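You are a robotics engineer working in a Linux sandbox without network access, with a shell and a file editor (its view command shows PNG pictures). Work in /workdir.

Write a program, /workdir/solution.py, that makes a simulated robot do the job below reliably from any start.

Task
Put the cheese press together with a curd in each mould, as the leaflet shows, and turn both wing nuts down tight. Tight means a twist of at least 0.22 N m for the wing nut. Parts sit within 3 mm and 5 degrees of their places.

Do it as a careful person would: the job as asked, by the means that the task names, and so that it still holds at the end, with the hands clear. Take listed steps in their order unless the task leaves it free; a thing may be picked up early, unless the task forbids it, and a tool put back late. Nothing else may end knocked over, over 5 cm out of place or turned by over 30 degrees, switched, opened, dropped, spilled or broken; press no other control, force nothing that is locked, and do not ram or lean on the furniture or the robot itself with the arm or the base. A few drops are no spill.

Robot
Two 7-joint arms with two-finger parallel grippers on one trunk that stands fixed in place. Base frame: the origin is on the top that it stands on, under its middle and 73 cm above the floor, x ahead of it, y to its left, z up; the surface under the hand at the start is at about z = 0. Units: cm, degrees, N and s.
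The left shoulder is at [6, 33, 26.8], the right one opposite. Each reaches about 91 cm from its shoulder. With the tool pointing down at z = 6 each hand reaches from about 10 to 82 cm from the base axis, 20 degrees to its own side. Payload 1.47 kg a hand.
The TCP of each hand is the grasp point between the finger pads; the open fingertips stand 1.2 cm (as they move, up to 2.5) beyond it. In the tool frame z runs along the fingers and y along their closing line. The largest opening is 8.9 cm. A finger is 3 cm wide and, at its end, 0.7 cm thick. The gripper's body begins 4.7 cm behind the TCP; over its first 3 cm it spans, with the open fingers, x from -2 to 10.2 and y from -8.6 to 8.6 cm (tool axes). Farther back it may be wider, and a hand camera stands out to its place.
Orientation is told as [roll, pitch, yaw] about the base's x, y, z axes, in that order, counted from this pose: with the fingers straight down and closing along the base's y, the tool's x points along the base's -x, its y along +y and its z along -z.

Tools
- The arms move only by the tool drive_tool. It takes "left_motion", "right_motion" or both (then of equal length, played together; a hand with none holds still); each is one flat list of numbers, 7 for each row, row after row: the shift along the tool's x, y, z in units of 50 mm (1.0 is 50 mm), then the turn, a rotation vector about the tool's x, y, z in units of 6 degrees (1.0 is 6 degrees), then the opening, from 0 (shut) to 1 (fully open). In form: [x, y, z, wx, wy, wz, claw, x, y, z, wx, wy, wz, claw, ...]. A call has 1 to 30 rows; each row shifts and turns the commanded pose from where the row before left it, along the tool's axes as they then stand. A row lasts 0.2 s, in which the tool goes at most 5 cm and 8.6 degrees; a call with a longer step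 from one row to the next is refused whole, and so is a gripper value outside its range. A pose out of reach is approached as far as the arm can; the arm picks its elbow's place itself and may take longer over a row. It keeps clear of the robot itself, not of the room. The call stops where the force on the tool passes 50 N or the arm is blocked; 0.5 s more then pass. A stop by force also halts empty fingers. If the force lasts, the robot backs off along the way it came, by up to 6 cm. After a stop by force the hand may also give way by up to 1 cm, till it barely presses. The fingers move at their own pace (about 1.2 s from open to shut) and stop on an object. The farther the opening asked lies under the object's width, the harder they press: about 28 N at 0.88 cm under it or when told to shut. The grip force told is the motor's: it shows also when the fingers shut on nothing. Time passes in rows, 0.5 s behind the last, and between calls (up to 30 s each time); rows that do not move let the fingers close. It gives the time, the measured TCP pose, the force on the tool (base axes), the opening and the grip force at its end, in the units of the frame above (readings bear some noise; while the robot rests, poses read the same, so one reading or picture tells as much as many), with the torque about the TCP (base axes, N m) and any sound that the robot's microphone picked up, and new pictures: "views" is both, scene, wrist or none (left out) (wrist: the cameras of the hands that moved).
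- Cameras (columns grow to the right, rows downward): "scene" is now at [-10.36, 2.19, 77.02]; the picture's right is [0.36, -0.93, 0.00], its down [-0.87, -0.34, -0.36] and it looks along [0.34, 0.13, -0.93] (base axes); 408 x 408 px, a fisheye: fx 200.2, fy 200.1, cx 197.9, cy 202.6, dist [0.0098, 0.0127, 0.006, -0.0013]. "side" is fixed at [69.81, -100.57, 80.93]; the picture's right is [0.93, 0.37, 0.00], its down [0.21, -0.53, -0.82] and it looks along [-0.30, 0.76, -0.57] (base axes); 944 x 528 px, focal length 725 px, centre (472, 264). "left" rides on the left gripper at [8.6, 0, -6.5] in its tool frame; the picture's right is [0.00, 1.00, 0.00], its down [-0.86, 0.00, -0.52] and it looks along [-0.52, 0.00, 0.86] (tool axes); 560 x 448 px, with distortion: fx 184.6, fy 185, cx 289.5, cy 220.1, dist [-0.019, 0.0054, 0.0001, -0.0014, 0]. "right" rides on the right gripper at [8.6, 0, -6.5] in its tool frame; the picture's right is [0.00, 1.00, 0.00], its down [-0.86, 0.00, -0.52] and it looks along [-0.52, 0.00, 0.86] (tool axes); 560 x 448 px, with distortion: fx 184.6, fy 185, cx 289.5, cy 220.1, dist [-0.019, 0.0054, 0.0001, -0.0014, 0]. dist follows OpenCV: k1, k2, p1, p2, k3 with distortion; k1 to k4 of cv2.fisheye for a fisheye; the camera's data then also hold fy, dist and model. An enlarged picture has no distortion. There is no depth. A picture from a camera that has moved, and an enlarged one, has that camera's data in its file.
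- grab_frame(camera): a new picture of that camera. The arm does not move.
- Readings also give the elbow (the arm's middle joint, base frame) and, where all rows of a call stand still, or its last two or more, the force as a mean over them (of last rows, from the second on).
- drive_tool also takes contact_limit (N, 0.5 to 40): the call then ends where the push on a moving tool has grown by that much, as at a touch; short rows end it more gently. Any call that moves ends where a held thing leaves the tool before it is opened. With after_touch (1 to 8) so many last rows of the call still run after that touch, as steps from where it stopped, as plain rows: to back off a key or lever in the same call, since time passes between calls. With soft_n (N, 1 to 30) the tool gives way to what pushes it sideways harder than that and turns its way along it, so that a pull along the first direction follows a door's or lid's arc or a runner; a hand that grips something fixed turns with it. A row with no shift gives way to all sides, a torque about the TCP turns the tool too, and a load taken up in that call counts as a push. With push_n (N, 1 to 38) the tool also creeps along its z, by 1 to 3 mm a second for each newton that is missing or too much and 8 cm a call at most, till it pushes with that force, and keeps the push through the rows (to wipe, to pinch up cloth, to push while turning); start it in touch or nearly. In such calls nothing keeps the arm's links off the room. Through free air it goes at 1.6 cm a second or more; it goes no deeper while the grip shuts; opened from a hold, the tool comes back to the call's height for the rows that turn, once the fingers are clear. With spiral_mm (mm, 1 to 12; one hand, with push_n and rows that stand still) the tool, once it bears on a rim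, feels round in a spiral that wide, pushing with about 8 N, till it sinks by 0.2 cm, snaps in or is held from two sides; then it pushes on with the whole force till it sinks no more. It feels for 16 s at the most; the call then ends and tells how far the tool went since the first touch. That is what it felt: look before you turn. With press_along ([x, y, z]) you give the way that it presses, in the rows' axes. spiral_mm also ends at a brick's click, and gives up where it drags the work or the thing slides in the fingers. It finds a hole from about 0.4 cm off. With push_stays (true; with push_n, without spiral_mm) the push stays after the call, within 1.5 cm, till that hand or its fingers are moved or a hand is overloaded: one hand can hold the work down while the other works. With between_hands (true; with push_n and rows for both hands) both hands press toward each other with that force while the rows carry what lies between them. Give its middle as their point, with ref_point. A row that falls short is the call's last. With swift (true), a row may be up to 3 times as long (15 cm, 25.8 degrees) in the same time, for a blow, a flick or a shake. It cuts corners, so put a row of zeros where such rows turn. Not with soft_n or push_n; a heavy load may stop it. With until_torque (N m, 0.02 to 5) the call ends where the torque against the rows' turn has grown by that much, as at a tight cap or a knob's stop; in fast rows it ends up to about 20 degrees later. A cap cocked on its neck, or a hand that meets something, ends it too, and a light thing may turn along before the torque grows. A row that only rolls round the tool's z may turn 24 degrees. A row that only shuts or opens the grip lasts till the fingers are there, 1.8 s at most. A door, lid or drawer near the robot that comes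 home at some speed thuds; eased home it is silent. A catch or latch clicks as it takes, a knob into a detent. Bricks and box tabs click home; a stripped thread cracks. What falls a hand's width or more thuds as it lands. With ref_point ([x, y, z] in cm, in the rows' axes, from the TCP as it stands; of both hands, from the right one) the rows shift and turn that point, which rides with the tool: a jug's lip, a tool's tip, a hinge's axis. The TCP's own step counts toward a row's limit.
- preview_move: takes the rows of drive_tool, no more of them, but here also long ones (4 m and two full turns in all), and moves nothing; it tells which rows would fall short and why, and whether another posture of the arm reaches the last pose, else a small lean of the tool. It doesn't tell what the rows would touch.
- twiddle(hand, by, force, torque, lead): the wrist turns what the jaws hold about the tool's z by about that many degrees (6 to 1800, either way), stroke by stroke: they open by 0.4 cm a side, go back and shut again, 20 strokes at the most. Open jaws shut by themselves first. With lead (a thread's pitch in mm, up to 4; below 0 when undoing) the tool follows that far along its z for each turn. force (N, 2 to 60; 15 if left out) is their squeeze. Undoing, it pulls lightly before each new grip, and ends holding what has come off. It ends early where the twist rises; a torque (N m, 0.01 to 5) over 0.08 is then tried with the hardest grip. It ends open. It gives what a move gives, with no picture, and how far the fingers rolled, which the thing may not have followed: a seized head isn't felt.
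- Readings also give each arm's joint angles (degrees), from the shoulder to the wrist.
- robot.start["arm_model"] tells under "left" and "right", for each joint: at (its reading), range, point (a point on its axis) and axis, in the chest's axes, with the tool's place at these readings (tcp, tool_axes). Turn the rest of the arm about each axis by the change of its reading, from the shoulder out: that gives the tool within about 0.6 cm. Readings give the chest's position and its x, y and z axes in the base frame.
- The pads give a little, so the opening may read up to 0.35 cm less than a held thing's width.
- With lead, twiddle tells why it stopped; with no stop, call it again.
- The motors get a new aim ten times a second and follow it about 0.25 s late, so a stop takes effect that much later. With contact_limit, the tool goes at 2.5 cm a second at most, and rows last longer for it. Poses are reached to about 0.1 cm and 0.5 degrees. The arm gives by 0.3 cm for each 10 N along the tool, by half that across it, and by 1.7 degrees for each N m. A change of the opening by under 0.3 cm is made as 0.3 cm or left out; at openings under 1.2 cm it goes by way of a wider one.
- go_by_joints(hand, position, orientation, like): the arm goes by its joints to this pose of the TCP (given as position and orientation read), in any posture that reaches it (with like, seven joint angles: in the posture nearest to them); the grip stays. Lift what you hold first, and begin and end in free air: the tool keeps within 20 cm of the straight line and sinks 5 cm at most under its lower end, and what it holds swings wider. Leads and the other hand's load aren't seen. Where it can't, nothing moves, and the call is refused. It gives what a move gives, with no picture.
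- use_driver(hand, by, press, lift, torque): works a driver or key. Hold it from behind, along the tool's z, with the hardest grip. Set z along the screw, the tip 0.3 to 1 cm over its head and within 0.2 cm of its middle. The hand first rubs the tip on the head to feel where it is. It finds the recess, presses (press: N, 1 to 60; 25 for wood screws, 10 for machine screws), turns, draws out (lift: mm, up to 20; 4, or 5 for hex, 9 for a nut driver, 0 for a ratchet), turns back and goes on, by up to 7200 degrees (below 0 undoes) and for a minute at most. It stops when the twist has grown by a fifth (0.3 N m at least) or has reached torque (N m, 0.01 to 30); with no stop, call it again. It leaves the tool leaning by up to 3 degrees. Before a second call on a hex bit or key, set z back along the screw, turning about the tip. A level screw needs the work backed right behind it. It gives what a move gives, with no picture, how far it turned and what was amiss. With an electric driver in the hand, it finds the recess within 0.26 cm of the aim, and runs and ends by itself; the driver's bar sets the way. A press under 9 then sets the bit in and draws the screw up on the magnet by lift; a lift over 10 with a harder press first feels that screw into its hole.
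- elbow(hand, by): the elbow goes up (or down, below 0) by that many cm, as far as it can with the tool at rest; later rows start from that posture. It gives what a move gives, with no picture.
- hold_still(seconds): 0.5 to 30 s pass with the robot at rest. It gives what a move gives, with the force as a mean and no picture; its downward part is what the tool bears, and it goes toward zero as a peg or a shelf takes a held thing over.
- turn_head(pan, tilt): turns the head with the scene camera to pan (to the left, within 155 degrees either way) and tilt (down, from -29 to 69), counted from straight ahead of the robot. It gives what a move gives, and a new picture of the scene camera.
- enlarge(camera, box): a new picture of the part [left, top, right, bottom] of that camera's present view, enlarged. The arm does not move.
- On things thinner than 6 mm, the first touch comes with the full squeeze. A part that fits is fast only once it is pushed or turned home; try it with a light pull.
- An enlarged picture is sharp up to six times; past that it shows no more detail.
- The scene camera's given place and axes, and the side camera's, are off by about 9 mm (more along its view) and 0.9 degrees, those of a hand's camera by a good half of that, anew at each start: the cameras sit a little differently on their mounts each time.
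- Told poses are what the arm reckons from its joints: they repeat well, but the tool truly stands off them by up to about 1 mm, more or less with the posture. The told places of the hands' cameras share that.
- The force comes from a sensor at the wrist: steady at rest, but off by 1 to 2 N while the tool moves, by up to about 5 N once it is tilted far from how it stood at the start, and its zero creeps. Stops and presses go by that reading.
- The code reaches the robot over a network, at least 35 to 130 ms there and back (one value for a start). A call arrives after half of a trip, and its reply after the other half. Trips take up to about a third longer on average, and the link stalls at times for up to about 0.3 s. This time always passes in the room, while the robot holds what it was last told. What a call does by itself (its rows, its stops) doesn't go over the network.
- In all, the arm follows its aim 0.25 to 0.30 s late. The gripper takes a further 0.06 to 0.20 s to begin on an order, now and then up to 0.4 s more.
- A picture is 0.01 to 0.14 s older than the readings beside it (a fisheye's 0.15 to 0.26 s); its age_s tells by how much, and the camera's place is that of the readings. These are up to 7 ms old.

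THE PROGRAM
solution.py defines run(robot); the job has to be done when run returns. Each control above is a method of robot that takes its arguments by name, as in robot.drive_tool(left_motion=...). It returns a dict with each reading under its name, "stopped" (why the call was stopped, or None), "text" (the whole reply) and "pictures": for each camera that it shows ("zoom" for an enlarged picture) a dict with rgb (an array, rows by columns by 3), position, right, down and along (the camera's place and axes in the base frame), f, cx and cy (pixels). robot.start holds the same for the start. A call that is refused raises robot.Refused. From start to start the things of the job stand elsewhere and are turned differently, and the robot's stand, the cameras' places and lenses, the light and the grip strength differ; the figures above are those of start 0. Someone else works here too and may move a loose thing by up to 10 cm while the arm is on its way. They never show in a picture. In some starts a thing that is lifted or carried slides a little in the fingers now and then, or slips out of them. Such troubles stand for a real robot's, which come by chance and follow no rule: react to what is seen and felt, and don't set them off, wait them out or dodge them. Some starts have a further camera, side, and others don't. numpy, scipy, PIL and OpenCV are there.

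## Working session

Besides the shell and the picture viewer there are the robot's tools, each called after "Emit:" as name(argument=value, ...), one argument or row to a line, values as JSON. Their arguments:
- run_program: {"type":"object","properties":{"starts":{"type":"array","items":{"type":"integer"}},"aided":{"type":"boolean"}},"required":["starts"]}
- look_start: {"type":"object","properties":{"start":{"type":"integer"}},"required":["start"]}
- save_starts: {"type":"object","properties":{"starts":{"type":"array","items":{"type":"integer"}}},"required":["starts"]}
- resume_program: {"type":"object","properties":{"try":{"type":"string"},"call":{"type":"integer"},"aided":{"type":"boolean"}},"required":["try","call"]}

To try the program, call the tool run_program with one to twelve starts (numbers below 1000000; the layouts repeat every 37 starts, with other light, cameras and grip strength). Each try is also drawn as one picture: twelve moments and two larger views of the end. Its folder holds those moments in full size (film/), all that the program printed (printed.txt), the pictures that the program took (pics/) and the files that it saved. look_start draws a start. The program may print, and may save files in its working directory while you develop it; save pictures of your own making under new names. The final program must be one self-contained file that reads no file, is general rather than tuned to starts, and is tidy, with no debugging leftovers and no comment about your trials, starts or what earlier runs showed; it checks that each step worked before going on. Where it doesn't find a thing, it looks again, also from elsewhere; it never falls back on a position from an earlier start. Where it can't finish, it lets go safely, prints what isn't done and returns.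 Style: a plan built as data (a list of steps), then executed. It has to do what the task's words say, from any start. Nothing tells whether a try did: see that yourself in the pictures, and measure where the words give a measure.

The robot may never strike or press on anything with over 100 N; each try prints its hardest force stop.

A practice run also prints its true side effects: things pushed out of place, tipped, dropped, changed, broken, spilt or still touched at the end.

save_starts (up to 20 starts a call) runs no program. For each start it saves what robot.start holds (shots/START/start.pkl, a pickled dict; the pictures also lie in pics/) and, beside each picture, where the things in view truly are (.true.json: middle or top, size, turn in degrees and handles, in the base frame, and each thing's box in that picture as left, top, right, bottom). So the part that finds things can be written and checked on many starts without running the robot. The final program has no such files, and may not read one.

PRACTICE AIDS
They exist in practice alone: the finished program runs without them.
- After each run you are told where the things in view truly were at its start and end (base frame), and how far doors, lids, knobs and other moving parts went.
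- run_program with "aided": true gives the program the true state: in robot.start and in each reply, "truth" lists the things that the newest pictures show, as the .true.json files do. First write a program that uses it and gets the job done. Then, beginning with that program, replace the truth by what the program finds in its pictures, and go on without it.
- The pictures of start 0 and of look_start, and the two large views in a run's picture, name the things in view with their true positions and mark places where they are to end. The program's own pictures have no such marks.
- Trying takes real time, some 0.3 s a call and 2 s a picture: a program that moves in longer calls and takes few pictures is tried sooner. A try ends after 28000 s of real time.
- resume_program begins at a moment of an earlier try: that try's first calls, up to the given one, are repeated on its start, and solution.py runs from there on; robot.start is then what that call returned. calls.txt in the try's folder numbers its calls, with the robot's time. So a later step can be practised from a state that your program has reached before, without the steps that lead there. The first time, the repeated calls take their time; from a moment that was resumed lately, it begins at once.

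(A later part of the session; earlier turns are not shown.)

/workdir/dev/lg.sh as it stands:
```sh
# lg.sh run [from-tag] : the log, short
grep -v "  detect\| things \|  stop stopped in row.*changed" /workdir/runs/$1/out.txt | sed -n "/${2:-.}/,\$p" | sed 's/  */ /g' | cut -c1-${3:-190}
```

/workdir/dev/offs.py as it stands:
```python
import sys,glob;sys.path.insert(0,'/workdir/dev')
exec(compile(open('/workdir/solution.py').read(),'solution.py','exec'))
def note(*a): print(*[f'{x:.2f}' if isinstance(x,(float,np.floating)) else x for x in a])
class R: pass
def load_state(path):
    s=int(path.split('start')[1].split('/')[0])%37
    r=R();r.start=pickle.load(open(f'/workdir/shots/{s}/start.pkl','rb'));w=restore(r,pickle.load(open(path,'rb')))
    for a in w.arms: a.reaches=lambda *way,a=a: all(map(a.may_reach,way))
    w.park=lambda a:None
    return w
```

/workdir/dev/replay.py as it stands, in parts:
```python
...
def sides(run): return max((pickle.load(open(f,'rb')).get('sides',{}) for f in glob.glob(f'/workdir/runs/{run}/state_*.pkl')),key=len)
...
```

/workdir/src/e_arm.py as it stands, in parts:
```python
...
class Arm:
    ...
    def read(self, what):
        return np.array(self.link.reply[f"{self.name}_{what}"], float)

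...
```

```bash
cd /workdir && python3 - <<'E'
exec(open('/workdir/dev/replay.py').read())
print([k for k in sides('034_start6') if k<70]);print(sorted(os.listdir('runs/034_start6/pics'))[8:50:2])
E
for s in 12 13; do bash dev/lg.sh 034_start$s "===== 18" 150 | grep -v "recheck\| seat \| base " | head -22; done
```

```text
[6, 9, 12, 15, 18, 21, 24, 27, 30, 33, 40, 43, 46, 49, 52, 55, 58, 61, 64]
['008_zoom.json', '011_zoom.json', '015_zoom.json', '018_zoom.json', '022_zoom.json', '025_zoom.json', '029_zoom.json', '032_zoom.json', '036_zoom.json', '039_zoom.json', '048_zoom.json', '051_zoom.json', '055_zoom.json', '058_zoom.json', '062_zoom.json', '065_zoom.json', '069_zoom.json', '072_zoom.json', '076_zoom.json', '086_zoom.json', '089_zoom.json']
 715.7 #487 ===== 18
 715.7 #488 grasp right wing nut 4.47 [ 36.88 -4.59 3.64 -0.06 -0.41 -94.04] [ 34.23 5.16 3.63 0. 0. -45. ] [ 0. -1.14 1.77] 4.08 0.00
 722.0 #491 refit wing nut [ 0.27 0. -0.05 0.09 0.39 -12.77] 0.95 0.99 71
 728.6 #494 gripped False 2.29 25.2 [ 0.3 -1.1 0.8] [ 0.14 0.01 -0.01]
 731.1 #497 hold 0 0.00 0 [-0.04 -0.01 -0.02 0.02 -2.28 -0.18] 0.93 0.99 60 2.29 24.9
 731.1 #499 stop stopped in row 8 (right hand): the held thing left the tool; the comma
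 733.8 #499 TROUBLE the right hand did not get there: stopped in row 8 (right hand): the held thing left the tool; the commanded pose is now the measu
 733.8 #499 ===== t499
 751.9 #514 grasp right wing nut 11.38 [37.77 7.94 3.43 -0.02 0.07 10.05] [ 35.25 12.45 3.39 -25.08 16.46 -135.72] [-1.21 0. 1.07] 6.40 0.45
 759.7 #517 refit wing nut [ 0.08 -0.01 -0.02 0.93 -0.38 -0.6 ] 0.96 0.99 67
 767.2 #520 surface True -0.03 [ 0. -0.8 1.8]
 769.5 #522 gripped False 4.6 23.8 [ 0.1 -0.8 1.4] [ 0.14 -0.05 0. ]
 771.9 #525 hold 0 0.00 0 [-0.03 0.01 0.05 0.07 0.07 0.02] 0.97 0.99 86 4.6 23.8
 776.7 #528 hold 0 0.00 0 [-0.01 -0. 0.01 -0.03 -0.26 0.12] 0.94 0.98 86 4.6 23.9
 780.0 #530 lower False -0.02 [ 0. -1. 0.3] [ 0.14 -0.03 -0.05]
 783.8 #533 ===== r533
 783.8 #534 grasp right wing nut 13.86 [ 34.62 11.43 3.46 0. 0. -134.7 ] [32.73 11.45 3.44 60. 0.18 78.72] [-1.4 0. 1.6] 6.40 0.15
 787.0 #537 refit wing nut [ 0.2 -0.59 0.35 -30.81 -11.41 -9.02] 0.32 0.70 103
 787.0 #537 TROUBLE the wing nut is no longer where it was 
 787.0 #537 ===== t537
 806.9 #552 grasp right wing nut 13.14 [34.07 10.36 3.57 0.99 -0.63 47.1 ] [ 33.35 13.28 3.52 -25.28 16.15 44.15] [1.21 0. 1.22] 6.40 0.45
 815.6 #555 refit wing nut [ 0.03 -0.02 -0.05 -1.18 0.35 0.55] 0.93 0.99 98
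1001.7 #579 ===== 18
1026.4 #592 nudge right [ 48.57 -31.97 0.78] [ 46.12 -30.56 3.63] [ 50.24 -32.93 3.63]
1056.9 #611 ===== r611
1056.9 #612 grasp right wing nut 14.26 [ 46.2 -0.98 2.56 0.65 1.47 -22.96] [ 35.55 1. 3.52 -21.29 21.14 -135.8 ] [-1.21 -0. 1.22] 6.40 0.45
1063.1 #615 refit wing nut [-0.01 0.02 0.03 0.82 -0.83 1.59] 0.94 0.99 71
1070.6 #618 surface True -0.12 [0. 0.6 0.1]
1072.9 #620 gripped False 4.6 24.8 [ 0.6 0.7 -0.1] [-0.16 0.07 0.02]
1075.4 #623 hold 0 -0.00 0 [-0.11 0.02 0.03 -0.16 1.16 0.16] 0.95 0.99 81 4.6 24.6
1079.3 #626 hold 0 -0.00 0 [ 0. -0.01 0. -0.22 -0.05 0.2 ] 0.96 0.99 81 4.6 24.2
1082.6 #628 lower False -0.06 [ 0.4 0.8 -1.1] [-0.17 0.07 0.05]
1086.7 #631 ===== r631
1086.7 #632 grasp right wing nut 13.99 [ 34.86 -0.1 3.46 0. 0. -134.7 ] [ 29.11 7.03 3.44 57.98 -15.43 68.07] [-1.4 0. 1.6] 6.40 0.15
1089.5 #635 refit wing nut [-0.33 0.53 0.47 27.52 16.62 -7.25] 0.29 0.62 103
1089.5 #635 TROUBLE the wing nut is no longer where it was 
1089.5 #635 ===== t635
1109.6 #650 grasp right wing nut 11.31 [34.3 -1.19 3.42 0.74 -0.73 46.38] [ 29.57 5.02 3.39 -22.7 19.62 44.14] [1.21 0. 1.07] 6.40 0.45
1117.8 #653 refit wing nut [ 0.06 0.02 -0.05 1.34 0.33 -1.1 ] 0.91 0.99 98
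1125.2 #656 surface True -0.02 [-0.8 0.3 1.8]
1127.5 #658 gripped False 4.6 25.1 [-0.9 0.1 3.3] [-0.08 0.08 0.01]
1130.0 #661 hold 0 -0.00 0 [ 0.16 0.02 -0.04 0.26 -1.21 -0.52] 0.92 0.99 89 4.6 24.7
1132.2 #664 hold 0 -0.00 0 [ 0.23 -0. 0.09 0.19 10.71 -0.42] 0.78 0.99 73 4.6 24.9
1135.7 #666 lower False -0.00 [ 0.6 0.9 -0.9] [-0.19 0.08 0.04]
```

```bash
cd /workdir; ls; wc -l src/*.py
```

```text
dev
pics
runs
shots
solution.py
src
src_bak5
src_bak6
start0
tmp
  192 src/a_geometry.py
  174 src/b_kit.py
  159 src/c_fit.py
  228 src/d_find.py
  189 src/e_arm.py
  237 src/f_grasp.py
  698 src/g_work.py
   25 src/h_plan.py
   21 src/i_run.py
 1923 total
```

```bash
cd /workdir; cat src/a_geometry.py src/b_kit.py
```

```text
"""Puts the cheese press together as its leaflet shows and turns both wing nuts down tight.

Units are cm, degrees and N. A pose is a 4 x 4 matrix in the robot's base frame.
"""
import collections
import contextlib
import functools
import heapq
import itertools
from dataclasses import dataclass, replace

import cv2
import numpy as np
from scipy import ndimage
from scipy.optimize import least_squares
from scipy.spatial import ConvexHull
from scipy.spatial.distance import cdist
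from scipy.spatial.transform import Rotation

# ---------------------------------------------------------------- geometry

X, Y, Z = np.eye(3)


def turn(vector):
    """Rotation matrix (or matrices) of a rotation vector in degrees."""
    return Rotation.from_rotvec(vector, degrees=True).as_matrix()


def turn_vector(matrix):
    return Rotation.from_matrix(matrix).as_rotvec(degrees=True)


def pose(place=(0, 0, 0), axes=np.eye(3)):
    result = np.eye(4)
    result[:3, :3], result[:3, 3] = axes, place
    return result


def spin(vector):
    return pose(axes=turn(vector))


def inverse(frame):
    return pose(-frame[:3, :3].T @ frame[:3, 3], frame[:3, :3].T)


def carry(frame, points):
    return np.asarray(points) @ frame[:3, :3].T + frame[:3, 3]


def unit(vectors):
    return vectors / np.maximum(np.linalg.norm(vectors, axis=-1, keepdims=True), 1e-12)


def wrap(angle):
    return (angle + 180) % 360 - 180


def heading(vector):
    return np.degrees(np.arctan2(vector[1], vector[0]))


def swing(start, end):
    """Rotation vector of the shortest turn that takes one direction to another."""
    axis = np.cross(start, end)
    return unit(axis) * np.degrees(np.arctan2(np.linalg.norm(axis), np.dot(start, end)))


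def lean(frame):
    """Angle between a frame's z and the vertical."""
    return np.degrees(np.arccos(np.clip(frame[2, 2], -1, 1)))


def differences(frames):
    """Shift and turn from each pose to the next, in the axes of the former."""
    steps = np.linalg.inv(frames[:-1]) @ frames[1:]
    return np.c_[steps[:, :3, 3], turn_vector(steps[:, :3, :3])]


def alike(first, second, distance, angle):
    miss = differences(np.array([first, second]))[0]
    return np.linalg.norm(miss[:3]) < distance and np.linalg.norm(miss[3:]) < angle


class Convex:
    """The convex hull of some corners, less some convex holes."""

    def __init__(self, corners, holes=()):
        self.corners, self.holes = np.asarray(corners, float), holes
        planes = np.unique(ConvexHull(self.corners).equations.round(6), axis=0)
        self.normals, self.offsets = planes[:, :3].T, planes[:, 3]

    def distance(self, points):
        gap = (points @ self.normals + self.offsets).max(-1)
        for hole in self.holes:
            gap = np.maximum(gap, -hole.distance(points))
        return gap

    def span(self, points, rays, grow):
        """How far along each ray it enters and leaves the hull."""
        height = points @ self.normals + self.offsets - grow
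        slope = rays @ self.normals
        slope[np.abs(slope) < 1e-9] = 1e-9
        crossing = -height / slope
        return (np.maximum(np.where(slope < 0, crossing, -1e9).max(1), 0),
                np.minimum(np.where(slope > 0, crossing, 1e9).min(1), 1))

    def hides(self, points, eye, grow):
        rays = eye - points
        enter, leave = self.span(points, rays, grow)
        hidden = leave > enter
        for hole in self.holes:
            hole_enter, hole_leave = hole.span(points, rays, -grow)
            hidden &= (hole_enter > enter) | (hole_leave < leave)
        return hidden


def box(xs, ys, zs, holes=()):
    return Convex(list(itertools.product(xs, ys, zs)), holes)


def circle(radius, z, x=0.0, count=24):
    angle = np.arange(count + 1) * 2 * np.pi / count
    return np.c_[x + radius * np.cos(angle), radius * np.sin(angle), np.full(count + 1, z)]


def drum(radius, low, high, x=0.0, holes=()):
    return Convex(np.r_[circle(radius, low, x), circle(radius, high, x)], holes)


def rectangle(half_x, half_y, z, x=0.0):
    return np.array([[x + a * half_x, b * half_y, z] for a, b in ((1, 1), (-1, 1), (-1, -1), (1, -1), (1, 1))])


class Shape:
    """A rigid thing: its solids, and the edges that show in a picture.

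    paths are polylines, rings are (radius, z, x) and walls are upright cylinders (radius, low, high, x).
    """

    def __init__(self, solids, paths=(), rings=(), walls=(), step=0.5):
        self.solids, self.step = solids, step
        points, tangents, radii = [np.zeros((0, 3))], [np.zeros((0, 3))], []

        def add_line(start, end, radius):
            count = max(1, round(np.linalg.norm(end - start) / step))
            points.append(start + np.outer((np.arange(count) + 0.5) / count, end - start))
            tangents.append(np.tile(unit(end - start), (count, 1)))
            radii.extend([radius] * count)

        for path in paths:
            for start, end in zip(path, path[1:]):
                add_line(start, end, 0)
        for radius, z, x in rings:
            ring = circle(radius, z, x, max(16, round(2 * np.pi * radius / step)))[:-1]
            points.append(ring)
            tangents.append(unit(np.cross(Z, ring - x * X)))
            radii.extend([0] * len(ring))
        for radius, low, high, x in walls:
            for side in (-1, 1):
                add_line(np.array([x, 0, low]), np.array([x, 0, high]), side * radius)
        self.points, self.tangents, self.radii = np.vstack(points), np.vstack(tangents), np.array(radii)
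        self.corners = np.vstack([solid.corners for solid in solids])
        self.middle = (self.corners.min(0) + self.corners.max(0)) / 2
        self.reach = np.linalg.norm(self.corners - self.middle, axis=1).max()

    def outline(self, eye):
        """The edge points, with those of the walls put on their silhouettes as seen from eye."""
        toward = (eye - self.points) * [1, 1, 0]
        share = np.clip(self.radii / np.maximum(np.linalg.norm(toward, axis=1), 1e-6), -1, 1)[:, None]
        toward = unit(toward)
        return self.points + self.radii[:, None] * (share * toward + np.sqrt(1 - share ** 2) * np.cross(Z, toward))

    def distance(self, points):
        return np.min([solid.distance(points) for solid in self.solids], axis=0)

    def hides(self, points, eye, grow):
        return np.any([solid.hides(points, eye, grow) for solid in self.solids], axis=0)

    def layer(self, inner, outer, count):
        """Points that lie between two distances from the surface."""
        low, high = self.corners.min(0) - outer, self.corners.max(0) + outer
        points = np.random.default_rng(0).uniform(low, high, (60000, 3))
        gap = np.concatenate([self.distance(batch) for batch in np.split(points, 30)])
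        return points[(gap > inner) & (gap < outer)][:count]

    def probes(self):
        """A few points within the shape, a few just outside it, and a few on its edges."""
        edges = self.points[self.radii == 0]
        return self.layer(-1.0, -0.03, 90), self.layer(0.5, 1.1, 90), edges[::max(1, len(edges) // 50)]


# ---------------------------------------------------------------- the kit and the hand
# A part's origin is the middle of its underside; its x runs along its length.

RODS, MOULDS = (-14.2, 14.2), (0.0, -6.7, 6.7)
BASE_TOP, RECESS_FLOOR, ROD_TOP = 2.55, 2.1, 18.45
PLAIN_TIP = 1.1         # how far a nut slides onto a rod before the thread takes it
LEAD = 0.125            # how far it goes down in one turn
HUB = 1.72              # the diameter of a nut's hub
WING_LAG = 21           # by how much the wings trail the pads that hold the hub
ROUND_THE_WINGS = 5.8   # the opening at which the fingers pass round a nut
FLOOR = 0.4             # thickness of the pan's and the moulds' floors
STEMS_TOP = RECESS_FLOOR + 2 * FLOOR + 4.2 + 7.2
NUT_SEAT = STEMS_TOP + 1.8 + 0.5
MAT_HALF, MAT_TOP = (43, 16), 1.0
DOWN = np.diag([-1.0, 1.0, -1.0])
FULL_OPENING = 8.9


def slab(half_x, half_y, height, holes=()):
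    return box((-half_x, half_x), (-half_y, half_y), (0, height), holes)


def base_shape():
    recess = box((-11.9, 11.9), (-5.17, 5.17), (RECESS_FLOOR, 4))
    return Shape([slab(16.5, 6.5, BASE_TOP, [recess]), *(drum(0.4, BASE_TOP, ROD_TOP - 0.1, x) for x in RODS)],
                 [rectangle(16.5, 6.5, BASE_TOP), rectangle(16.5, 6.5, 0), rectangle(11.9, 5.17, BASE_TOP)],
                 [(radius, z, x) for x in RODS for radius, z in ((0.3, ROD_TOP), (0.4, ROD_TOP - 0.15))],
                 [(0.4, 8, ROD_TOP - 0.15, x) for x in RODS])


def pan_shape():
    return Shape([slab(11.75, 5, 2, [box((-11.45, 11.45), (-4.7, 4.7), (FLOOR, 3))])],
                 [rectangle(11.75, 5, 2), rectangle(11.75, 5, 0), rectangle(11.45, 4.7, 2)])


def holder_shape():
    tabs = (-10.68, 10.68)
    return Shape([slab(11.25, 4.5, 1, [drum(3, -1, 2, x) for x in MOULDS]),
                  *(box((x - 0.45, x + 0.45), (-2.5, 2.5), (1, 3.4)) for x in tabs)],
                 [rectangle(11.25, 4.5, 1), rectangle(11.25, 4.5, 0), *(rectangle(0.4, 2.45, 3.3, x) for x in tabs)],
                 [(3, z, x) for x in MOULDS for z in (0, 1)])


def bar_shape(half_width, height, holes):
    return Shape([slab(16, half_width, height, [drum(radius, -1, height + 1, x) for radius, x in holes])],
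                 [rectangle(16, half_width, z) for z in (0, height)],
                 [(radius, z, x) for radius, x in holes for z in (0, height)])


def tube_shape(radius, bore, height, floor=-1.0, step=0.4):
    rings = [(radius, 0, 0), (radius, height, 0), (bore, height, 0)] + [(bore, 0, 0)] * (floor < 0)
    return Shape([drum(radius, 0, height, 0, [drum(bore, floor, height + 1)])], [], rings,
                 [(radius, 0, height, 0)], step)


def curd_shape(flattened=1.0):
    rings = [circle(radius, z, count=32) * [1, flattened, 1] for radius, z in ((2, 0.02), (2.35, 0.4), (2.35, 3.8), (2, 4.18))]
    return Shape([Convex(np.vstack(rings))], rings, [], [(2.35 * flattened, 0.4, 3.8, 0)], 0.4)


def plunger_shape():
    return Shape([drum(2.45, 0, 1.4), Convex(np.r_[circle(0.8, 1.4), circle(0.8, 6.8), circle(0.5, 7.2)])], [],
                 [(2.45, 0.1, 0), (2.45, 1.4, 0), (0.8, 6.8, 0), (0.5, 7.2, 0)],
                 [(2.45, 0.1, 1.4, 0), (0.8, 2.2, 6.8, 0)], 0.4)


def nut_shape():
    wing = np.array([(0.75, 0.24), (1.81, 0.52), (2.3, 1.32), (2.2, 2.2), (1.51, 2.28), (0.75, 1.28)])
    faces = [[np.c_[side * wing[:, 0], np.full(6, y), wing[:, 1]] for y in (-0.13, 0.13)] for side in (-1, 1)]
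    return Shape([drum(0.86, 0, 1.23, 0, [drum(0.41, -1, 2)]), *(Convex(np.vstack(pair)) for pair in faces)],
                 faces[0] + faces[1], [(radius, z, 0) for radius in (0.86, 0.41) for z in (0, 1.23)],
                 [(0.86, 0, 1.23, 0)], 0.2)


@dataclass(frozen=True)
class Pinch:
    """A place to take a part by. Unless frame turns it, the hand comes from above and closes along the part's y."""
    middle: tuple
    width: float
    depths: tuple                       # how far past the middle the fingertips may go, best first
    pitches: tuple = (0,)               # how far the hand may lean about the closing line
    frame: tuple = (0, 0, 0)
    squeeze: float = 1.0                # how far under the width the fingers are told to close
    aside: float = 0.95                 # how far off the pads' middle a leaning hand may take it
    askew: float = 0.0                  # how far a lying part may be rolled out of line with the fingers
    scoops: bool = False                # the fingertips have to close right on the surface


@dataclass(frozen=True, eq=False)
class Kind:
    name: str
    shape: Shape
    colour: str = ""
    count: int = 1
    pinches: tuple = ()
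    round: bool = False                 # the same however it is turned about its z
    flips: bool = False                 # the same upside down
    drop: float = 0.0                   # how far above its seat it may be let go
    squeezed: Shape = None              # its shape between the fingers, if it is soft


ANY_PITCH = (0, 15, 30, 45, 57)
LENGTHWISE, ENDWISE = (0, 0, 90), (90, 0, 0)
MAT = Kind("mat", Shape([slab(*MAT_HALF, MAT_TOP)], [rectangle(*MAT_HALF, MAT_TOP)], step=1.0))
BASE = Kind("base", base_shape(), "brown")
PAN = Kind("pan", pan_shape(), "blue", 1, (Pinch((0, 4.85, 1.4), 0.3, (0.75, 0.4)),), drop=0.4)
HOLDER = Kind("mould holder", holder_shape(), "pale", 1,
              (Pinch((0, 0, 0.6), 8.0, (0.3,), frame=LENGTHWISE), Pinch((3.35, 0, 0.6), 1.3, (0.3,), frame=LENGTHWISE)))
MOULD = Kind("mould", tube_shape(2.9, 2.6, 6.5, FLOOR), "grey", 3,
             (Pinch((0, 0, 4.8), 5.8, (1.2, 0.5), ANY_PITCH), Pinch((0, 0, 2.5), 5.8, (0.8,), (90, 135))), True)
CURD = Kind("curd", curd_shape(), "cream", 3, (Pinch((0, 0, 3.2), 4.7, (0.5,), ANY_PITCH, squeeze=0.65),),
            True, True, 3.9, curd_shape(0.91))
PLUNGER = Kind("plunger", plunger_shape(), "pale", 3, (Pinch((0, 0, 5.5), 1.6, (1.0, 0.4), ANY_PITCH),), True)
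SPACER = Kind("spacer", tube_shape(1.0, 0.45, 8), "red", 2,
              (Pinch((0, 0, 7), 2.0, (0.9, 0.3), ANY_PITCH), Pinch((0, 0, 4.5), 2.0, (0.7, 0.3), (33, 45, 57, 90))),
              True, True, 3.6)
GUIDE_BAR = Kind("guide bar", bar_shape(2.0, 1.4, [(0.47, x) for x in RODS] + [(0.95, x) for x in MOULDS]), "pale", 1,
                 (Pinch((0, 0, 0.7), 4.0, (0.45, 0.0, -0.2)),), flips=True)
PRESS_BAR = Kind("press bar", bar_shape(1.6, 1.8, [(0.47, x) for x in RODS]), "dark", 1,
                 (Pinch((0, 0, 0.9), 3.2, (0.6, 0.1, -0.2)),), flips=True)
WASHER = Kind("washer", tube_shape(1.4, 0.45, 0.5, step=0.25), "grey", 2,
              (Pinch((0, 0, 0.25), 2.8, (0.5, 0.13), (0, 15)),), True, True, 0.9)
WING_TIPS = Pinch((0, 0, 1.4), 4.6, (0.9, 0.6), (0, 135), LENGTHWISE)
NUT = Kind("wing nut", nut_shape(), "brass", 2,
           (WING_TIPS, Pinch((0, 0, 1.4), 4.6, (0.72, 0.55, 0.4), (90, 120), LENGTHWISE, aside=0.6, askew=21, scoops=True),
            Pinch((0, 0, 1.14), 2.28, (0.72, 0.55), (0,), ENDWISE, askew=21),
            Pinch((1.75, 0, 1.4), 0.3, (0.7,), (33, 45, 57, 90))))
# Let go at this tilt on the rim of its hub, a nut rocks upright.
TILTED = pose((0, -0.86, 0)) @ spin(X * 30) @ pose((0, 0.86, 0))
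PARTS = (PAN, HOLDER, GUIDE_BAR, PRESS_BAR, MOULD, CURD, PLUNGER, SPACER, NUT, WASHER)

# To keep clear of: the arms' columns, the head's mast, the idle hand, and the leaflet on its stand (in the mat's frame).
COLUMN = Kind("column", Shape([drum(6.8, 0, 22)]))
MAST = Kind("mast", Shape([box((-10, 7.5), (-4.5, 4.5), (0, 13)), Convex(np.r_[rectangle(2, 2, 12), rectangle(2, 2, 62, -14)])]))
IDLE_HAND = Kind("hand", Shape([drum(12, -3, 35)]))
LEAFLET = Kind("leaflet", Shape([Convex([(x, y, z) for x in (-20, 24) for y, z in ((-17.3, 0), (-40, 0), (-32.7, 27))])]))

CAMERA = pose((8.6, 0, -6.5), turn(Y * -31.13) @ turn(Z * 90))


def fingertip(opening):
    """How far beyond the TCP the fingers end; they swing on links."""
    return np.sqrt(5.5 ** 2 - (opening / 2 - 0.9) ** 2) - 3.0


def block_surface(near, far, step):
    """Points all over the block between two rectangles (x from, x to, y from, y to, z)."""
    sizes = np.maximum(near[1] - near[0], far[1] - far[0]), max(near[3] - near[2], far[3] - far[2]), near[4] - far[4]
    grid = np.array(list(itertools.product(*(np.linspace(0, 1, 1 + int(np.ceil(size / step))) for size in sizes))))
    u, v, w = grid[((grid == 0) | (grid == 1)).any(1)].T
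    x0, x1, y0, y1, z = (np.outer(1 - w, near) + np.outer(w, far)).T
    return np.c_[x0 + u * (x1 - x0), y0 + v * (y1 - y0), z]


@functools.cache
def hand_model(opening):
    """The gripper in its tool frame: its shape, points on it, and the room that each point needs."""
    pad, tip = opening / 2, fingertip(opening)
    elbow = 4.8 + 0.85 * pad
    finger = [((-1.5, 1.5, pad, pad + 0.65, tip), (-1.5, 1.5, pad, pad + 0.65, tip - 3.8), 0.5, 0.0),
              ((-1, 1, pad, pad + 1.25, tip - 1.4), (-1.3, 1.3, pad, pad + 1.6, tip - 4.3), 0.7, 0.1),
              ((-0.8, 0.8, pad, pad + 2, tip - 4), (-0.8, 0.8, 2, elbow, -6), 0.7, 0.3),
              ((-0.8, 0.8, 4, elbow, -6), (-0.8, 0.8, 4, 5, -9), 0.7, 0.3)]
    blocks = [(block_surface(near, far, step) * [1, side, 1], room) for near, far, step, room in finger
              for side in (-1, 1)]
    blocks += [(block_surface(near, far, 0.9), 0.4) for near, far in (
        ((-2, 2.7, -5.1, 5.1, -4.7), (-3.75, 3.75, -5.1, 5.1, -15)),
        ((-5.5, -3, -1.6, 1.6, -7.5), (-5.5, -3, -1.6, 1.6, -11.5)))]
    shape = Shape([Convex(points) for points, _ in blocks])
    blocks += [(block_surface((7.2, 10.9, -1.5, 1.5, -5.4), (3, 10.9, -1.5, 1.5, -12), 0.9), 0.4),
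               (np.outer(np.arange(-18, -29, -2), Z), 5.5)]
    return shape, np.vstack([points for points, _ in blocks]), np.concatenate([[room] * len(p) for p, room in blocks])
```

```bash
cd /workdir; cat src/c_fit.py src/d_find.py
```

```text
# ---------------------------------------------------------------- pictures

TONE_SCALE = 1000


class View:
    """An undistorted picture, its camera, and the things known to stand in the way."""

    def __init__(self, picture, correction, side):
        left, _, right = np.linalg.svd(np.array([picture[k] for k in ("right", "down", "along")]).T)
        self.told = pose(picture["position"], left @ right)
        self.rgb, self.side = picture["rgb"], side
        self.focal, self.centre = picture["f"], np.array([picture["cx"], picture["cy"]]) - 0.5
        self.tone = np.uint16(TONE_SCALE * cv2.GaussianBlur(np.sqrt(np.float32(self.rgb) + 8), (0, 0), 0.7))
        self.tool, self.hand, self.shares = self.told @ inverse(CAMERA), [], None
        self.correct(correction)

    def correct(self, correction):
        self.frame = self.told @ correction
        self.eye = self.frame[:3, 3]

    def project(self, points):
        local = (points - self.eye) @ self.frame[:3, :3]
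        depth = np.maximum(local[..., 2], 1e-3)
        return local[..., :2] / depth[..., None] * self.focal + self.centre, depth

    def inside(self, pixels, margin=2):
        return ((pixels >= margin) & (pixels <= np.array(self.rgb.shape[1::-1]) - 1 - margin)).all(-1)

    def open_to(self, points, obstacles):
        """Which points are in the picture and hidden by none of the (shape, pose, growth) obstacles."""
        free = self.inside(self.project(points)[0])
        for shape, frame, grow in [*self.hand, *obstacles]:
            to_middle = carry(frame, shape.middle) - self.eye
            rays = unit(points - self.eye)
            near = free & (np.linalg.norm(np.cross(rays, to_middle), axis=1) < shape.reach + 0.5)
            if near.any():
                back = inverse(frame)
                free[near] = ~shape.hides(carry(back, points[near]), carry(back, self.eye), grow)
        return free

    def edges_across(self, pixels, normals, reach):
        """The three strongest edges within reach pixels of each point: offsets and strengths."""
        step = max(0.7, reach / 14)
        offsets = np.arange(-np.ceil(reach / step) - 2, np.ceil(reach / step) + 3) * step
        line = pixels[:, None] + offsets[:, None] * normals[:, None]
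        along = (normals[:, ::-1] * [1, -1])[:, None] * max(1.2, step)
        profile = sum(1.0 * cv2.remap(self.tone, np.float32(line + k * along), None, cv2.INTER_LINEAR,
                                      borderMode=cv2.BORDER_REPLICATE) for k in (-1, 0, 1)) / (3 * TONE_SCALE)
        slope = np.linalg.norm(profile[:, 2:] - profile[:, :-2], axis=2)
        before, peak, after = slope[:, :-2], slope[:, 1:-1], slope[:, 2:]
        strength = np.where((peak > before) & (peak >= after), peak, 0)
        place = offsets[2:-2] + step * (after - before) / np.maximum(2 * (2 * peak - before - after), 1e-6)
        best = np.argsort(-strength, axis=1)[:, :3]
        return np.take_along_axis(place, best, 1), np.take_along_axis(strength, best, 1)


def match_edges(shape, frame, views, obstacles, reach):
    """For each visible edge point: it, the direction across its edge, the size of a pixel there, its say
    (less where edges crowd in the picture), and the distances to the picture's edges nearby with their strengths."""
    found = []
    for view in views:
        points = carry(frame, shape.outline(carry(inverse(frame), view.eye)))
        seen = view.open_to(points, [(shape, frame, -0.03), *obstacles])
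        if seen.sum() < 4:
            continue
        points, tangents = points[seen], shape.tangents[seen] @ frame[:3, :3].T
        pixels, depth = view.project(points)
        normals = unit(view.project(points + 0.01 * tangents)[0] - pixels)[:, ::-1] * [1, -1]
        size = depth / view.focal
        across = np.c_[normals, -((pixels - view.centre) * normals).sum(1) / view.focal] @ view.frame[:3, :3].T
        offsets, strengths = view.edges_across(pixels, normals, max(2.5, reach / np.median(size)))
        apart = cdist(pixels, pixels, "sqeuclidean") * (size[:, None] / (0.4 * shape.step)) ** 2
        say = 1.1 / np.exp(-0.5 * np.minimum(apart, 30, dtype=np.float32)).sum(1)
        found.append((points, across, size, say, offsets * size[:, None], strengths))
    return [np.concatenate(column) for column in zip(*found)]


@dataclass
class Fit:
    pose: np.ndarray
    support: float          # the share of the visible edges that were found
    count: int              # the number of visible edge points
    colour: float = 1.0     # the share of the visible surface that has the right colour

    @property
    def trust(self):
        return self.support * self.colour * min(1, self.count / 30)

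    @property
    def close_trust(self):
        """The same from close by, where the hand's shadow dulls the colours."""
        return self.support * self.colour ** 0.4 * min(1, self.count / 20)


def fit_edges(shape, frame, views, obstacles=(), play=(2, 2, 2, 20, 20, 20), axes=np.eye(3), pivot=None, reach=0.6):
    """Moves a shape until its edges lie on those of the pictures.

    play is how far it is expected to shift (cm) and turn (degrees) along and about axes through its point pivot.
    """
    start, basis, pivot = frame, np.kron(np.eye(2), axes), shape.middle if pivot is None else pivot
    stiffness = basis @ np.diag(1 / np.r_[play[:3], np.radians(play[3:])] ** 2) @ basis.T
    support, count = 0.0, 0
    for width in [w for w in (2, 1.2, 0.8, 0.6, 0.4, 0.3) if w <= reach] + [0.2, 0.12]:
        matches = match_edges(shape, frame, views, obstacles, width)
        if not matches:
            return Fit(start, 0.0, 0)
        points, across, size, say, offsets, strengths = matches
        middle = carry(frame, pivot)
        slopes = np.c_[across, np.cross(points - middle, across)]
        gone = np.r_[middle - carry(start, pivot), np.radians(turn_vector(frame[:3, :3] @ start[:3, :3].T))]
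        trust = strengths ** 2 / (strengths ** 2 + 0.35 ** 2)
        step = np.zeros(6)
        for spread in np.linspace(0.6, 0.3, 6) * width:
            misses = offsets - (slopes @ step)[:, None]
            weights = trust * np.sqrt(strengths) * np.exp(-0.5 * (misses / np.hypot(spread, 0.5 * size)[:, None]) ** 2)
            weights = weights * (say / (weights.sum(1) + 0.3) / (0.06 ** 2 + (1.5 * size) ** 2))[:, None]
            step = np.linalg.solve(slopes.T * weights.sum(1) @ slopes + stiffness,
                                   slopes.T @ (weights * offsets).sum(1) - stiffness @ gone)
        frame = pose(middle + step[:3], turn(np.degrees(step[3:]))) @ pose(-middle) @ frame
        close = np.abs(offsets - (slopes @ step)[:, None]) < np.hypot(0.05, 0.8 * size)[:, None]
        support, count = np.average((trust * close).max(1), weights=say), round(say.sum())
    return Fit(frame, support, count)


def calibrate(views):
    """How a hand's camera truly sits on its mount, from the features that its pictures share."""
    sift, matcher = cv2.SIFT_create(900, contrastThreshold=0.008, enable_precise_upscale=True), cv2.BFMatcher()
    features = []
    for view in views:
        keys, descriptors = sift.detectAndCompute(cv2.cvtColor(view.rgb, cv2.COLOR_RGB2GRAY), None)
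        rays = np.c_[(np.array([key.pt for key in keys]) - view.centre) / view.focal, np.ones(len(keys))]
        above_hand = rays[:, 1] < 0.16
        features.append((unit(rays[above_hand]), descriptors[above_hand]))
    pairs = [(i, j, features[i][0][best.queryIdx], features[j][0][best.trainIdx])
             for i, j in itertools.combinations(range(len(views)), 2)
             for best, second in matcher.knnMatch(features[i][1], features[j][1], k=2)
             if best.distance < 0.75 * second.distance]
    if len(pairs) < 40:
        return np.eye(4)
    first, second, first_rays, second_rays = map(np.array, zip(*pairs))
    told = np.array([view.told for view in views])

    def misses(values, kept, spread):
        frames = told @ pose(values[:3], turn(values[3:]))
        baseline = frames[second, :3, 3] - frames[first, :3, 3]
        ray_a = np.einsum("nij,nj->ni", frames[first, :3, :3], first_rays)
        ray_b = np.einsum("nij,nj->ni", frames[second, :3, :3], second_rays)
        plane_a, plane_b = np.cross(baseline, ray_a), np.cross(baseline, ray_b)
        pixels = (plane_a * ray_b).sum(1) / np.sqrt((plane_a ** 2 + plane_b ** 2).sum(1)) * views[0].focal
        return np.r_[pixels[kept] / spread, values / 0.6]

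    values, everything = np.zeros(6), np.ones(len(pairs), bool)
    for limit in (10, 4, 2, 1.2):
        kept = np.abs(misses(values, everything, 1)[:-6]) < limit
        values = least_squares(misses, values, args=(kept, limit / 4), loss="cauchy").x
    return pose(values[:3], turn(values[3:]))


# ---------------------------------------------------------------- finding things

# Colours as seen beside the mat's green: log red/green, log blue/green and log brightness, with their spreads.
COLOURS = {"green": ((0, 0, 0), (0.08, 0.06, 0.4)),
           "table": ((0.57, -0.15, 0.28), (0.05, 0.07, 0.25)),
           "brown": ((0.63, -0.15, 0.08), (0.05, 0.07, 0.25)),
           "dark": ((0.58, -0.06, -0.3), (0.08, 0.07, 0.3)),
           "pale": ((0.47, -0.13, 0.55), (0.05, 0.06, 0.35)),
           "cream": ((0.36, 0.04, 0.75), (0.05, 0.05, 0.35)),
           "grey": ((0.33, 0.14, 0.6), (0.05, 0.05, 0.5)),
           "blue": ((0.1, 0.35, 0), (0.14, 0.11, 0.6)),
           "red": ((1.15, 0.03, -0.4), (0.27, 0.15, 0.5)),
           "brass": ((0.58, -0.7, 0.1), (0.13, 0.27, 0.7))}


@dataclass(eq=False)
class Thing:
    kind: Kind
    pose: np.ndarray
    placed: bool = False

    @property
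    def middle(self):
        return carry(self.pose, self.kind.shape.middle)

    def distance(self, points):
        return self.kind.shape.distance(carry(inverse(self.pose), points))


def as_obstacles(things):
    return [(thing.kind.shape, thing.pose, 0.08) for thing in things]


def is_green(rgb):
    red, green, blue = np.moveaxis(rgb.astype(np.float32), -1, 0)
    return (green > 1.18 * red + 2) & (green > 1.02 * blue)


def colour_shares(view):
    """For each colour, how surely (0 to 255) each pixel has it; and under "edge", how surely an edge runs there."""
    if view.shares is None:
        rgb = cv2.GaussianBlur(view.rgb, (0, 0), 0.8).astype(np.float32)
        green = is_green(rgb)
        mat = np.median(rgb[green], axis=0) if green.mean() > 0.01 else rgb.mean() * np.array([0.5, 0.72, 0.6])
        logs = np.log((rgb + 4) / (mat + 4))
        features = np.stack([logs[..., 0] - logs[..., 1], logs[..., 2] - logs[..., 1], logs[..., 1]], -1)
        odds = {name: (1 + (((features - np.float32(mean)) / np.float32(spread)) ** 2).sum(-1) / 4) ** -3.5
                for name, (mean, spread) in COLOURS.items()}
        best = np.max(list(odds.values()), axis=0) + 1e-3
        view.shares = {name: np.uint8(255.9 * odds[name] / best) for name in odds}
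        slope = sum(cv2.Sobel(view.tone, cv2.CV_32F, *way, scale=1 / TONE_SCALE) ** 2 for way in ((1, 0), (0, 1))).sum(-1)
        view.shares["edge"] = np.uint8(255.9 * cv2.GaussianBlur(slope / (slope + 25), (0, 0), 1.0))
    return view.shares


def find_mat(views):
    """The pose of the mat, roughly, or None if the pictures do not show all of it."""
    grid = np.stack(np.meshgrid(np.arange(0, 85, 0.5), np.arange(-100, 100, 0.5), MAT_TOP, indexing="ij"), -1)[:, :, 0]
    green = np.any([is_green(cv2.remap(cv2.GaussianBlur(view.rgb, (0, 0), 1), np.float32(view.project(grid)[0]),
                                       None, cv2.INTER_LINEAR)) for view in views], axis=0)
    green = ndimage.binary_opening(green)
    labels, count = ndimage.label(ndimage.binary_dilation(green, iterations=8))
    if count == 0:
        return None
    green &= labels == 1 + np.argmax(ndimage.sum(green, labels, range(1, count + 1)))
    middle, sides, angle = cv2.minAreaRect(np.float32(grid[green][:, :2]))
    if np.abs(np.sort(sides)[::-1] / 2 - MAT_HALF).max() > 3:
        return None
    return pose((*middle, 0), turn(Z * ((angle + 90 * (sides[1] > sides[0])) % 180)))


def floor_under(mat, points):
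    return MAT_TOP * (np.abs(carry(inverse(mat.pose), points)[..., :2]) < MAT_HALF).all(-1)


class Hull:
    """A box of space that tells, for each colour, how well all pictures agree on that colour at each place."""

    CELL = 0.4

    def __init__(self, views, low, high, colours, things=()):
        self.low = np.asarray(low, float)
        axes = [np.arange(a, b, self.CELL, dtype=np.float32) for a, b in zip(low, high)]
        self.places = np.stack(np.meshgrid(*axes, indexing="ij"), -1)
        flat = self.places.reshape(len(axes[0]), -1, 3)
        colours = {*colours, "edge"}
        sums = {colour: np.zeros(flat.shape[:2], np.float32) for colour in colours}
        counts = np.full(flat.shape[:2], 0.7, np.float32)
        for view in views:
            pixels = np.array([np.float32(view.project(row)[0]) for row in flat])
            clear = np.ones(view.rgb.shape[:2], np.float32)
            for shape, frame, _ in [*view.hand, *as_obstacles(things)]:
                for solid in shape.solids:
                    outline = np.clip(view.project(carry(frame, solid.corners))[0], -3000, 3000)
                    cv2.fillConvexPoly(clear, cv2.convexHull(np.int32(outline)), 0.15 * (frame is not view.tool))
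            counts += cv2.remap(clear, pixels, None, cv2.INTER_NEAREST)
            for colour in colours:
                evidence = clear * np.log1p(np.float32(colour_shares(view)[colour]) / 32) / np.log(9)
                sums[colour] += cv2.remap(np.float32(evidence), pixels, None, cv2.INTER_LINEAR)
        self.volumes = {colour: np.pad((sums.pop(colour) / counts).reshape(self.places.shape[:3])[1:-1, 1:-1, :-1] ** 2,
                                       ((1, 1), (1, 1), (0, 1))) for colour in colours}
        for thing in things:
            self.carve(thing)

    def cells(self, points):
        return tuple(np.clip(np.rint((points[..., k] - self.low[k]) / self.CELL).astype(int), 0, size - 1)
                     for k, size in enumerate(self.places.shape[:3]))

    def carve(self, thing, colours=None):
        """Forgets what a thing accounts for."""
        corners = carry(thing.pose, thing.kind.shape.corners)
        low, high = self.cells(corners.min(0) - 0.6), self.cells(corners.max(0) + 0.6)
        region = tuple(slice(a, b + 1) for a, b in zip(low, high))
        taken = thing.distance(self.places[region]) < 0.5
        for colour in self.volumes.keys() - {"edge"} if colours is None else colours:
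            self.volumes[colour][region][taken] = 0

    def guesses(self, kind, mat, random):
        """Poses in which a part would fill its colour well: bred from many ways for it to stand or lie."""
        volume, shape = self.volumes[kind.colour], kind.shape
        inner, outer, rim = (points - shape.middle for points in shape.probes)
        edges = self.volumes["edge"] * ndimage.maximum_filter(volume, 3)
        radii = np.sqrt((inner ** 2).sum(1).mean() - (inner ** 2).mean(0)) + 0.3

        def spread(points, places, axes):
            return places[:, None] + points @ axes.transpose(0, 2, 1)

        def settle(places, axes, share):
            low = spread(rim, places, axes)
            height = (low[..., 2] - floor_under(mat, low)).min(1)
            return places - np.outer(height * ((random.random(len(places)) < share) | (height < 0)), Z)

        def merit(places, axes):
            return (volume[self.cells(spread(inner, places, axes))].mean(1)
                    - 0.8 * volume[self.cells(spread(outer, places, axes))].mean(1)
                    + 2 * edges[self.cells(spread(rim, places, axes))].mean(1))

        count = 5000
        weights = np.maximum(volume - ndimage.uniform_filter(volume, (25, 25, 1)), 0) ** 3 * ndimage.maximum_filter(edges, 5)
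        weights = weights.ravel().astype(float) + 1e-15
        seeds = self.places.reshape(-1, 3)[random.choice(len(weights), count, p=weights / weights.sum())]
        axes = (turn(np.outer(random.uniform(0, 360, count), Z))
                @ turn(np.outer(random.choice([0, 0, 0, 0, 20, -20, 90, 90, 110, 180], count), X)))
        places = settle(seeds - np.einsum("nij,nj->ni", axes, random.choice(inner, count)), axes, 0.7)
        merits = np.concatenate(list(map(merit, np.split(places, 5), np.split(axes, 5))))
        for step in (1.5, 1.2, 1.0, 0.8, 0.6, 0.5, 0.4, 0.3, 0.25, 0.2):
            order = np.argsort(-merits)
            niches = np.c_[np.floor(places[order] / 4), np.rint(axes[order, :, 2])]
            best = order[np.sort(np.unique(niches, axis=0, return_index=True)[1])[:round(10 + 40 * step)]]
            parents = np.repeat(best, 30)
            sway = random.normal(0, step, (len(parents), 3)) * (random.random((len(parents), 3)) < 0.4)
            new_axes = axes[parents] @ turn(np.degrees(sway / radii))
            new_places = settle(places[parents] + random.normal(0, step, (len(parents), 3)) * [0.7, 0.7, 0.4], new_axes, 0.5)
            places, axes = np.r_[places[best], new_places], np.r_[axes[best], new_axes]
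            merits = np.r_[merits[best], merit(new_places, new_axes)]
        chosen = []
        for k in np.argsort(-merits)[:400]:
            if merits[k] > max(0.06, 0.6 * merits.max()) and all(
                    np.linalg.norm(places[k] - places[j]) > 2 or abs(axes[k, :, 2] @ axes[j, :, 2] - 1) > 0.15 for j in chosen):
                chosen.append(k)
        return [pose(places[k], axes[k]) @ pose(-shape.middle) for k in chosen[:6]]


def colour_match(kind, frame, views, obstacles):
    """The share of a part's visible surface that has its colour, if it stands so."""
    points, shares = carry(frame, kind.shape.probes[0]), [[0.5]]
    for view in views:
        columns, rows = np.rint(view.project(points[view.open_to(points, obstacles)])[0]).astype(int).T
        shares.append(np.sqrt((colour_shares(view)[kind.colour][rows, columns] + 0.3) / 255.3))
    return float(np.concatenate(shares).mean())


def turned_over(kind):
    return pose(kind.shape.middle) @ spin(X * 180) @ pose(-kind.shape.middle)


def tidy(kind, frame, mat):
    """A measured pose made exact: right way up if the part has no top, upright and resting if it nearly is."""
    middle = kind.shape.middle
    if kind.flips and lean(frame) > 90:
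        frame = frame @ turned_over(kind)
    if lean(frame) < 4 and abs(frame[2, 0]) * kind.shape.reach < 0.25:
        frame = pose(carry(frame, middle), turn(swing(frame[:3, 2], Z)) @ frame[:3, :3]) @ pose(-middle)
    rim = carry(frame, np.r_[kind.shape.corners, kind.shape.probes[2]])
    height = (rim[:, 2] - floor_under(mat, rim)).min()
    return pose(-Z * height * (abs(height) < 0.35)) @ frame


def best_views(views, point):
    """The nearest pictures of a point, all by one hand: the two arms differ by a millimetre or two."""
    showing = sorted((view for view in views if view.inside(view.project(point)[0], 10)),
                     key=lambda view: np.linalg.norm(view.eye - point))
    by_hand = [[view for view in showing if view.side == side][:6] for side in (-1, 1)]
    return max(by_hand, key=lambda group: sum(1 / np.linalg.norm(view.eye - point) ** 2 for view in group))


def examine(kind, guess, views, others, **options):
    """Fits a part to the pictures near a guess, and checks its colour."""
    views = best_views(views, carry(guess, kind.shape.middle)) if len(views) > 1 else views
    obstacles = as_obstacles(others)
    fit = fit_edges(kind.shape, guess, views, obstacles, **options)
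    return replace(fit, colour=colour_match(kind, fit.pose, views, obstacles))


def detect(kind, count, hull, views, mat, known):
    """Up to count more things of a kind, besides the known ones."""
    random, found = np.random.default_rng(len(known)), []
    for _ in range(count + 3):
        guesses = hull.guesses(kind, mat, random)
        if kind is MOULD:
            guesses += [guess @ turned_over(kind) for guess in guesses if lean(guess) > 60]
        rated = [examine(kind, guess, views, known + found, reach=0.8) for guess in guesses]
        DEBUG(kind, rated, guesses)  # dev
        before = len(found)
        for fit in sorted(rated, key=lambda fit: (0.3 - fit.trust) * fit.count):
            thing = Thing(kind, tidy(kind, fit.pose, mat))
            body = carry(thing.pose, kind.shape.probes[0])
            if (len(found) < count and fit.trust > 0.52
                    and all(np.mean(other.distance(body) < 0) < 0.1 for other in known + found)):
                found.append(thing)
                hull.carve(thing)
        if len(found) == count or not guesses:
            break
        if len(found) == before:
            hull.carve(Thing(kind, guesses[0]), [kind.colour])
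    return found
```

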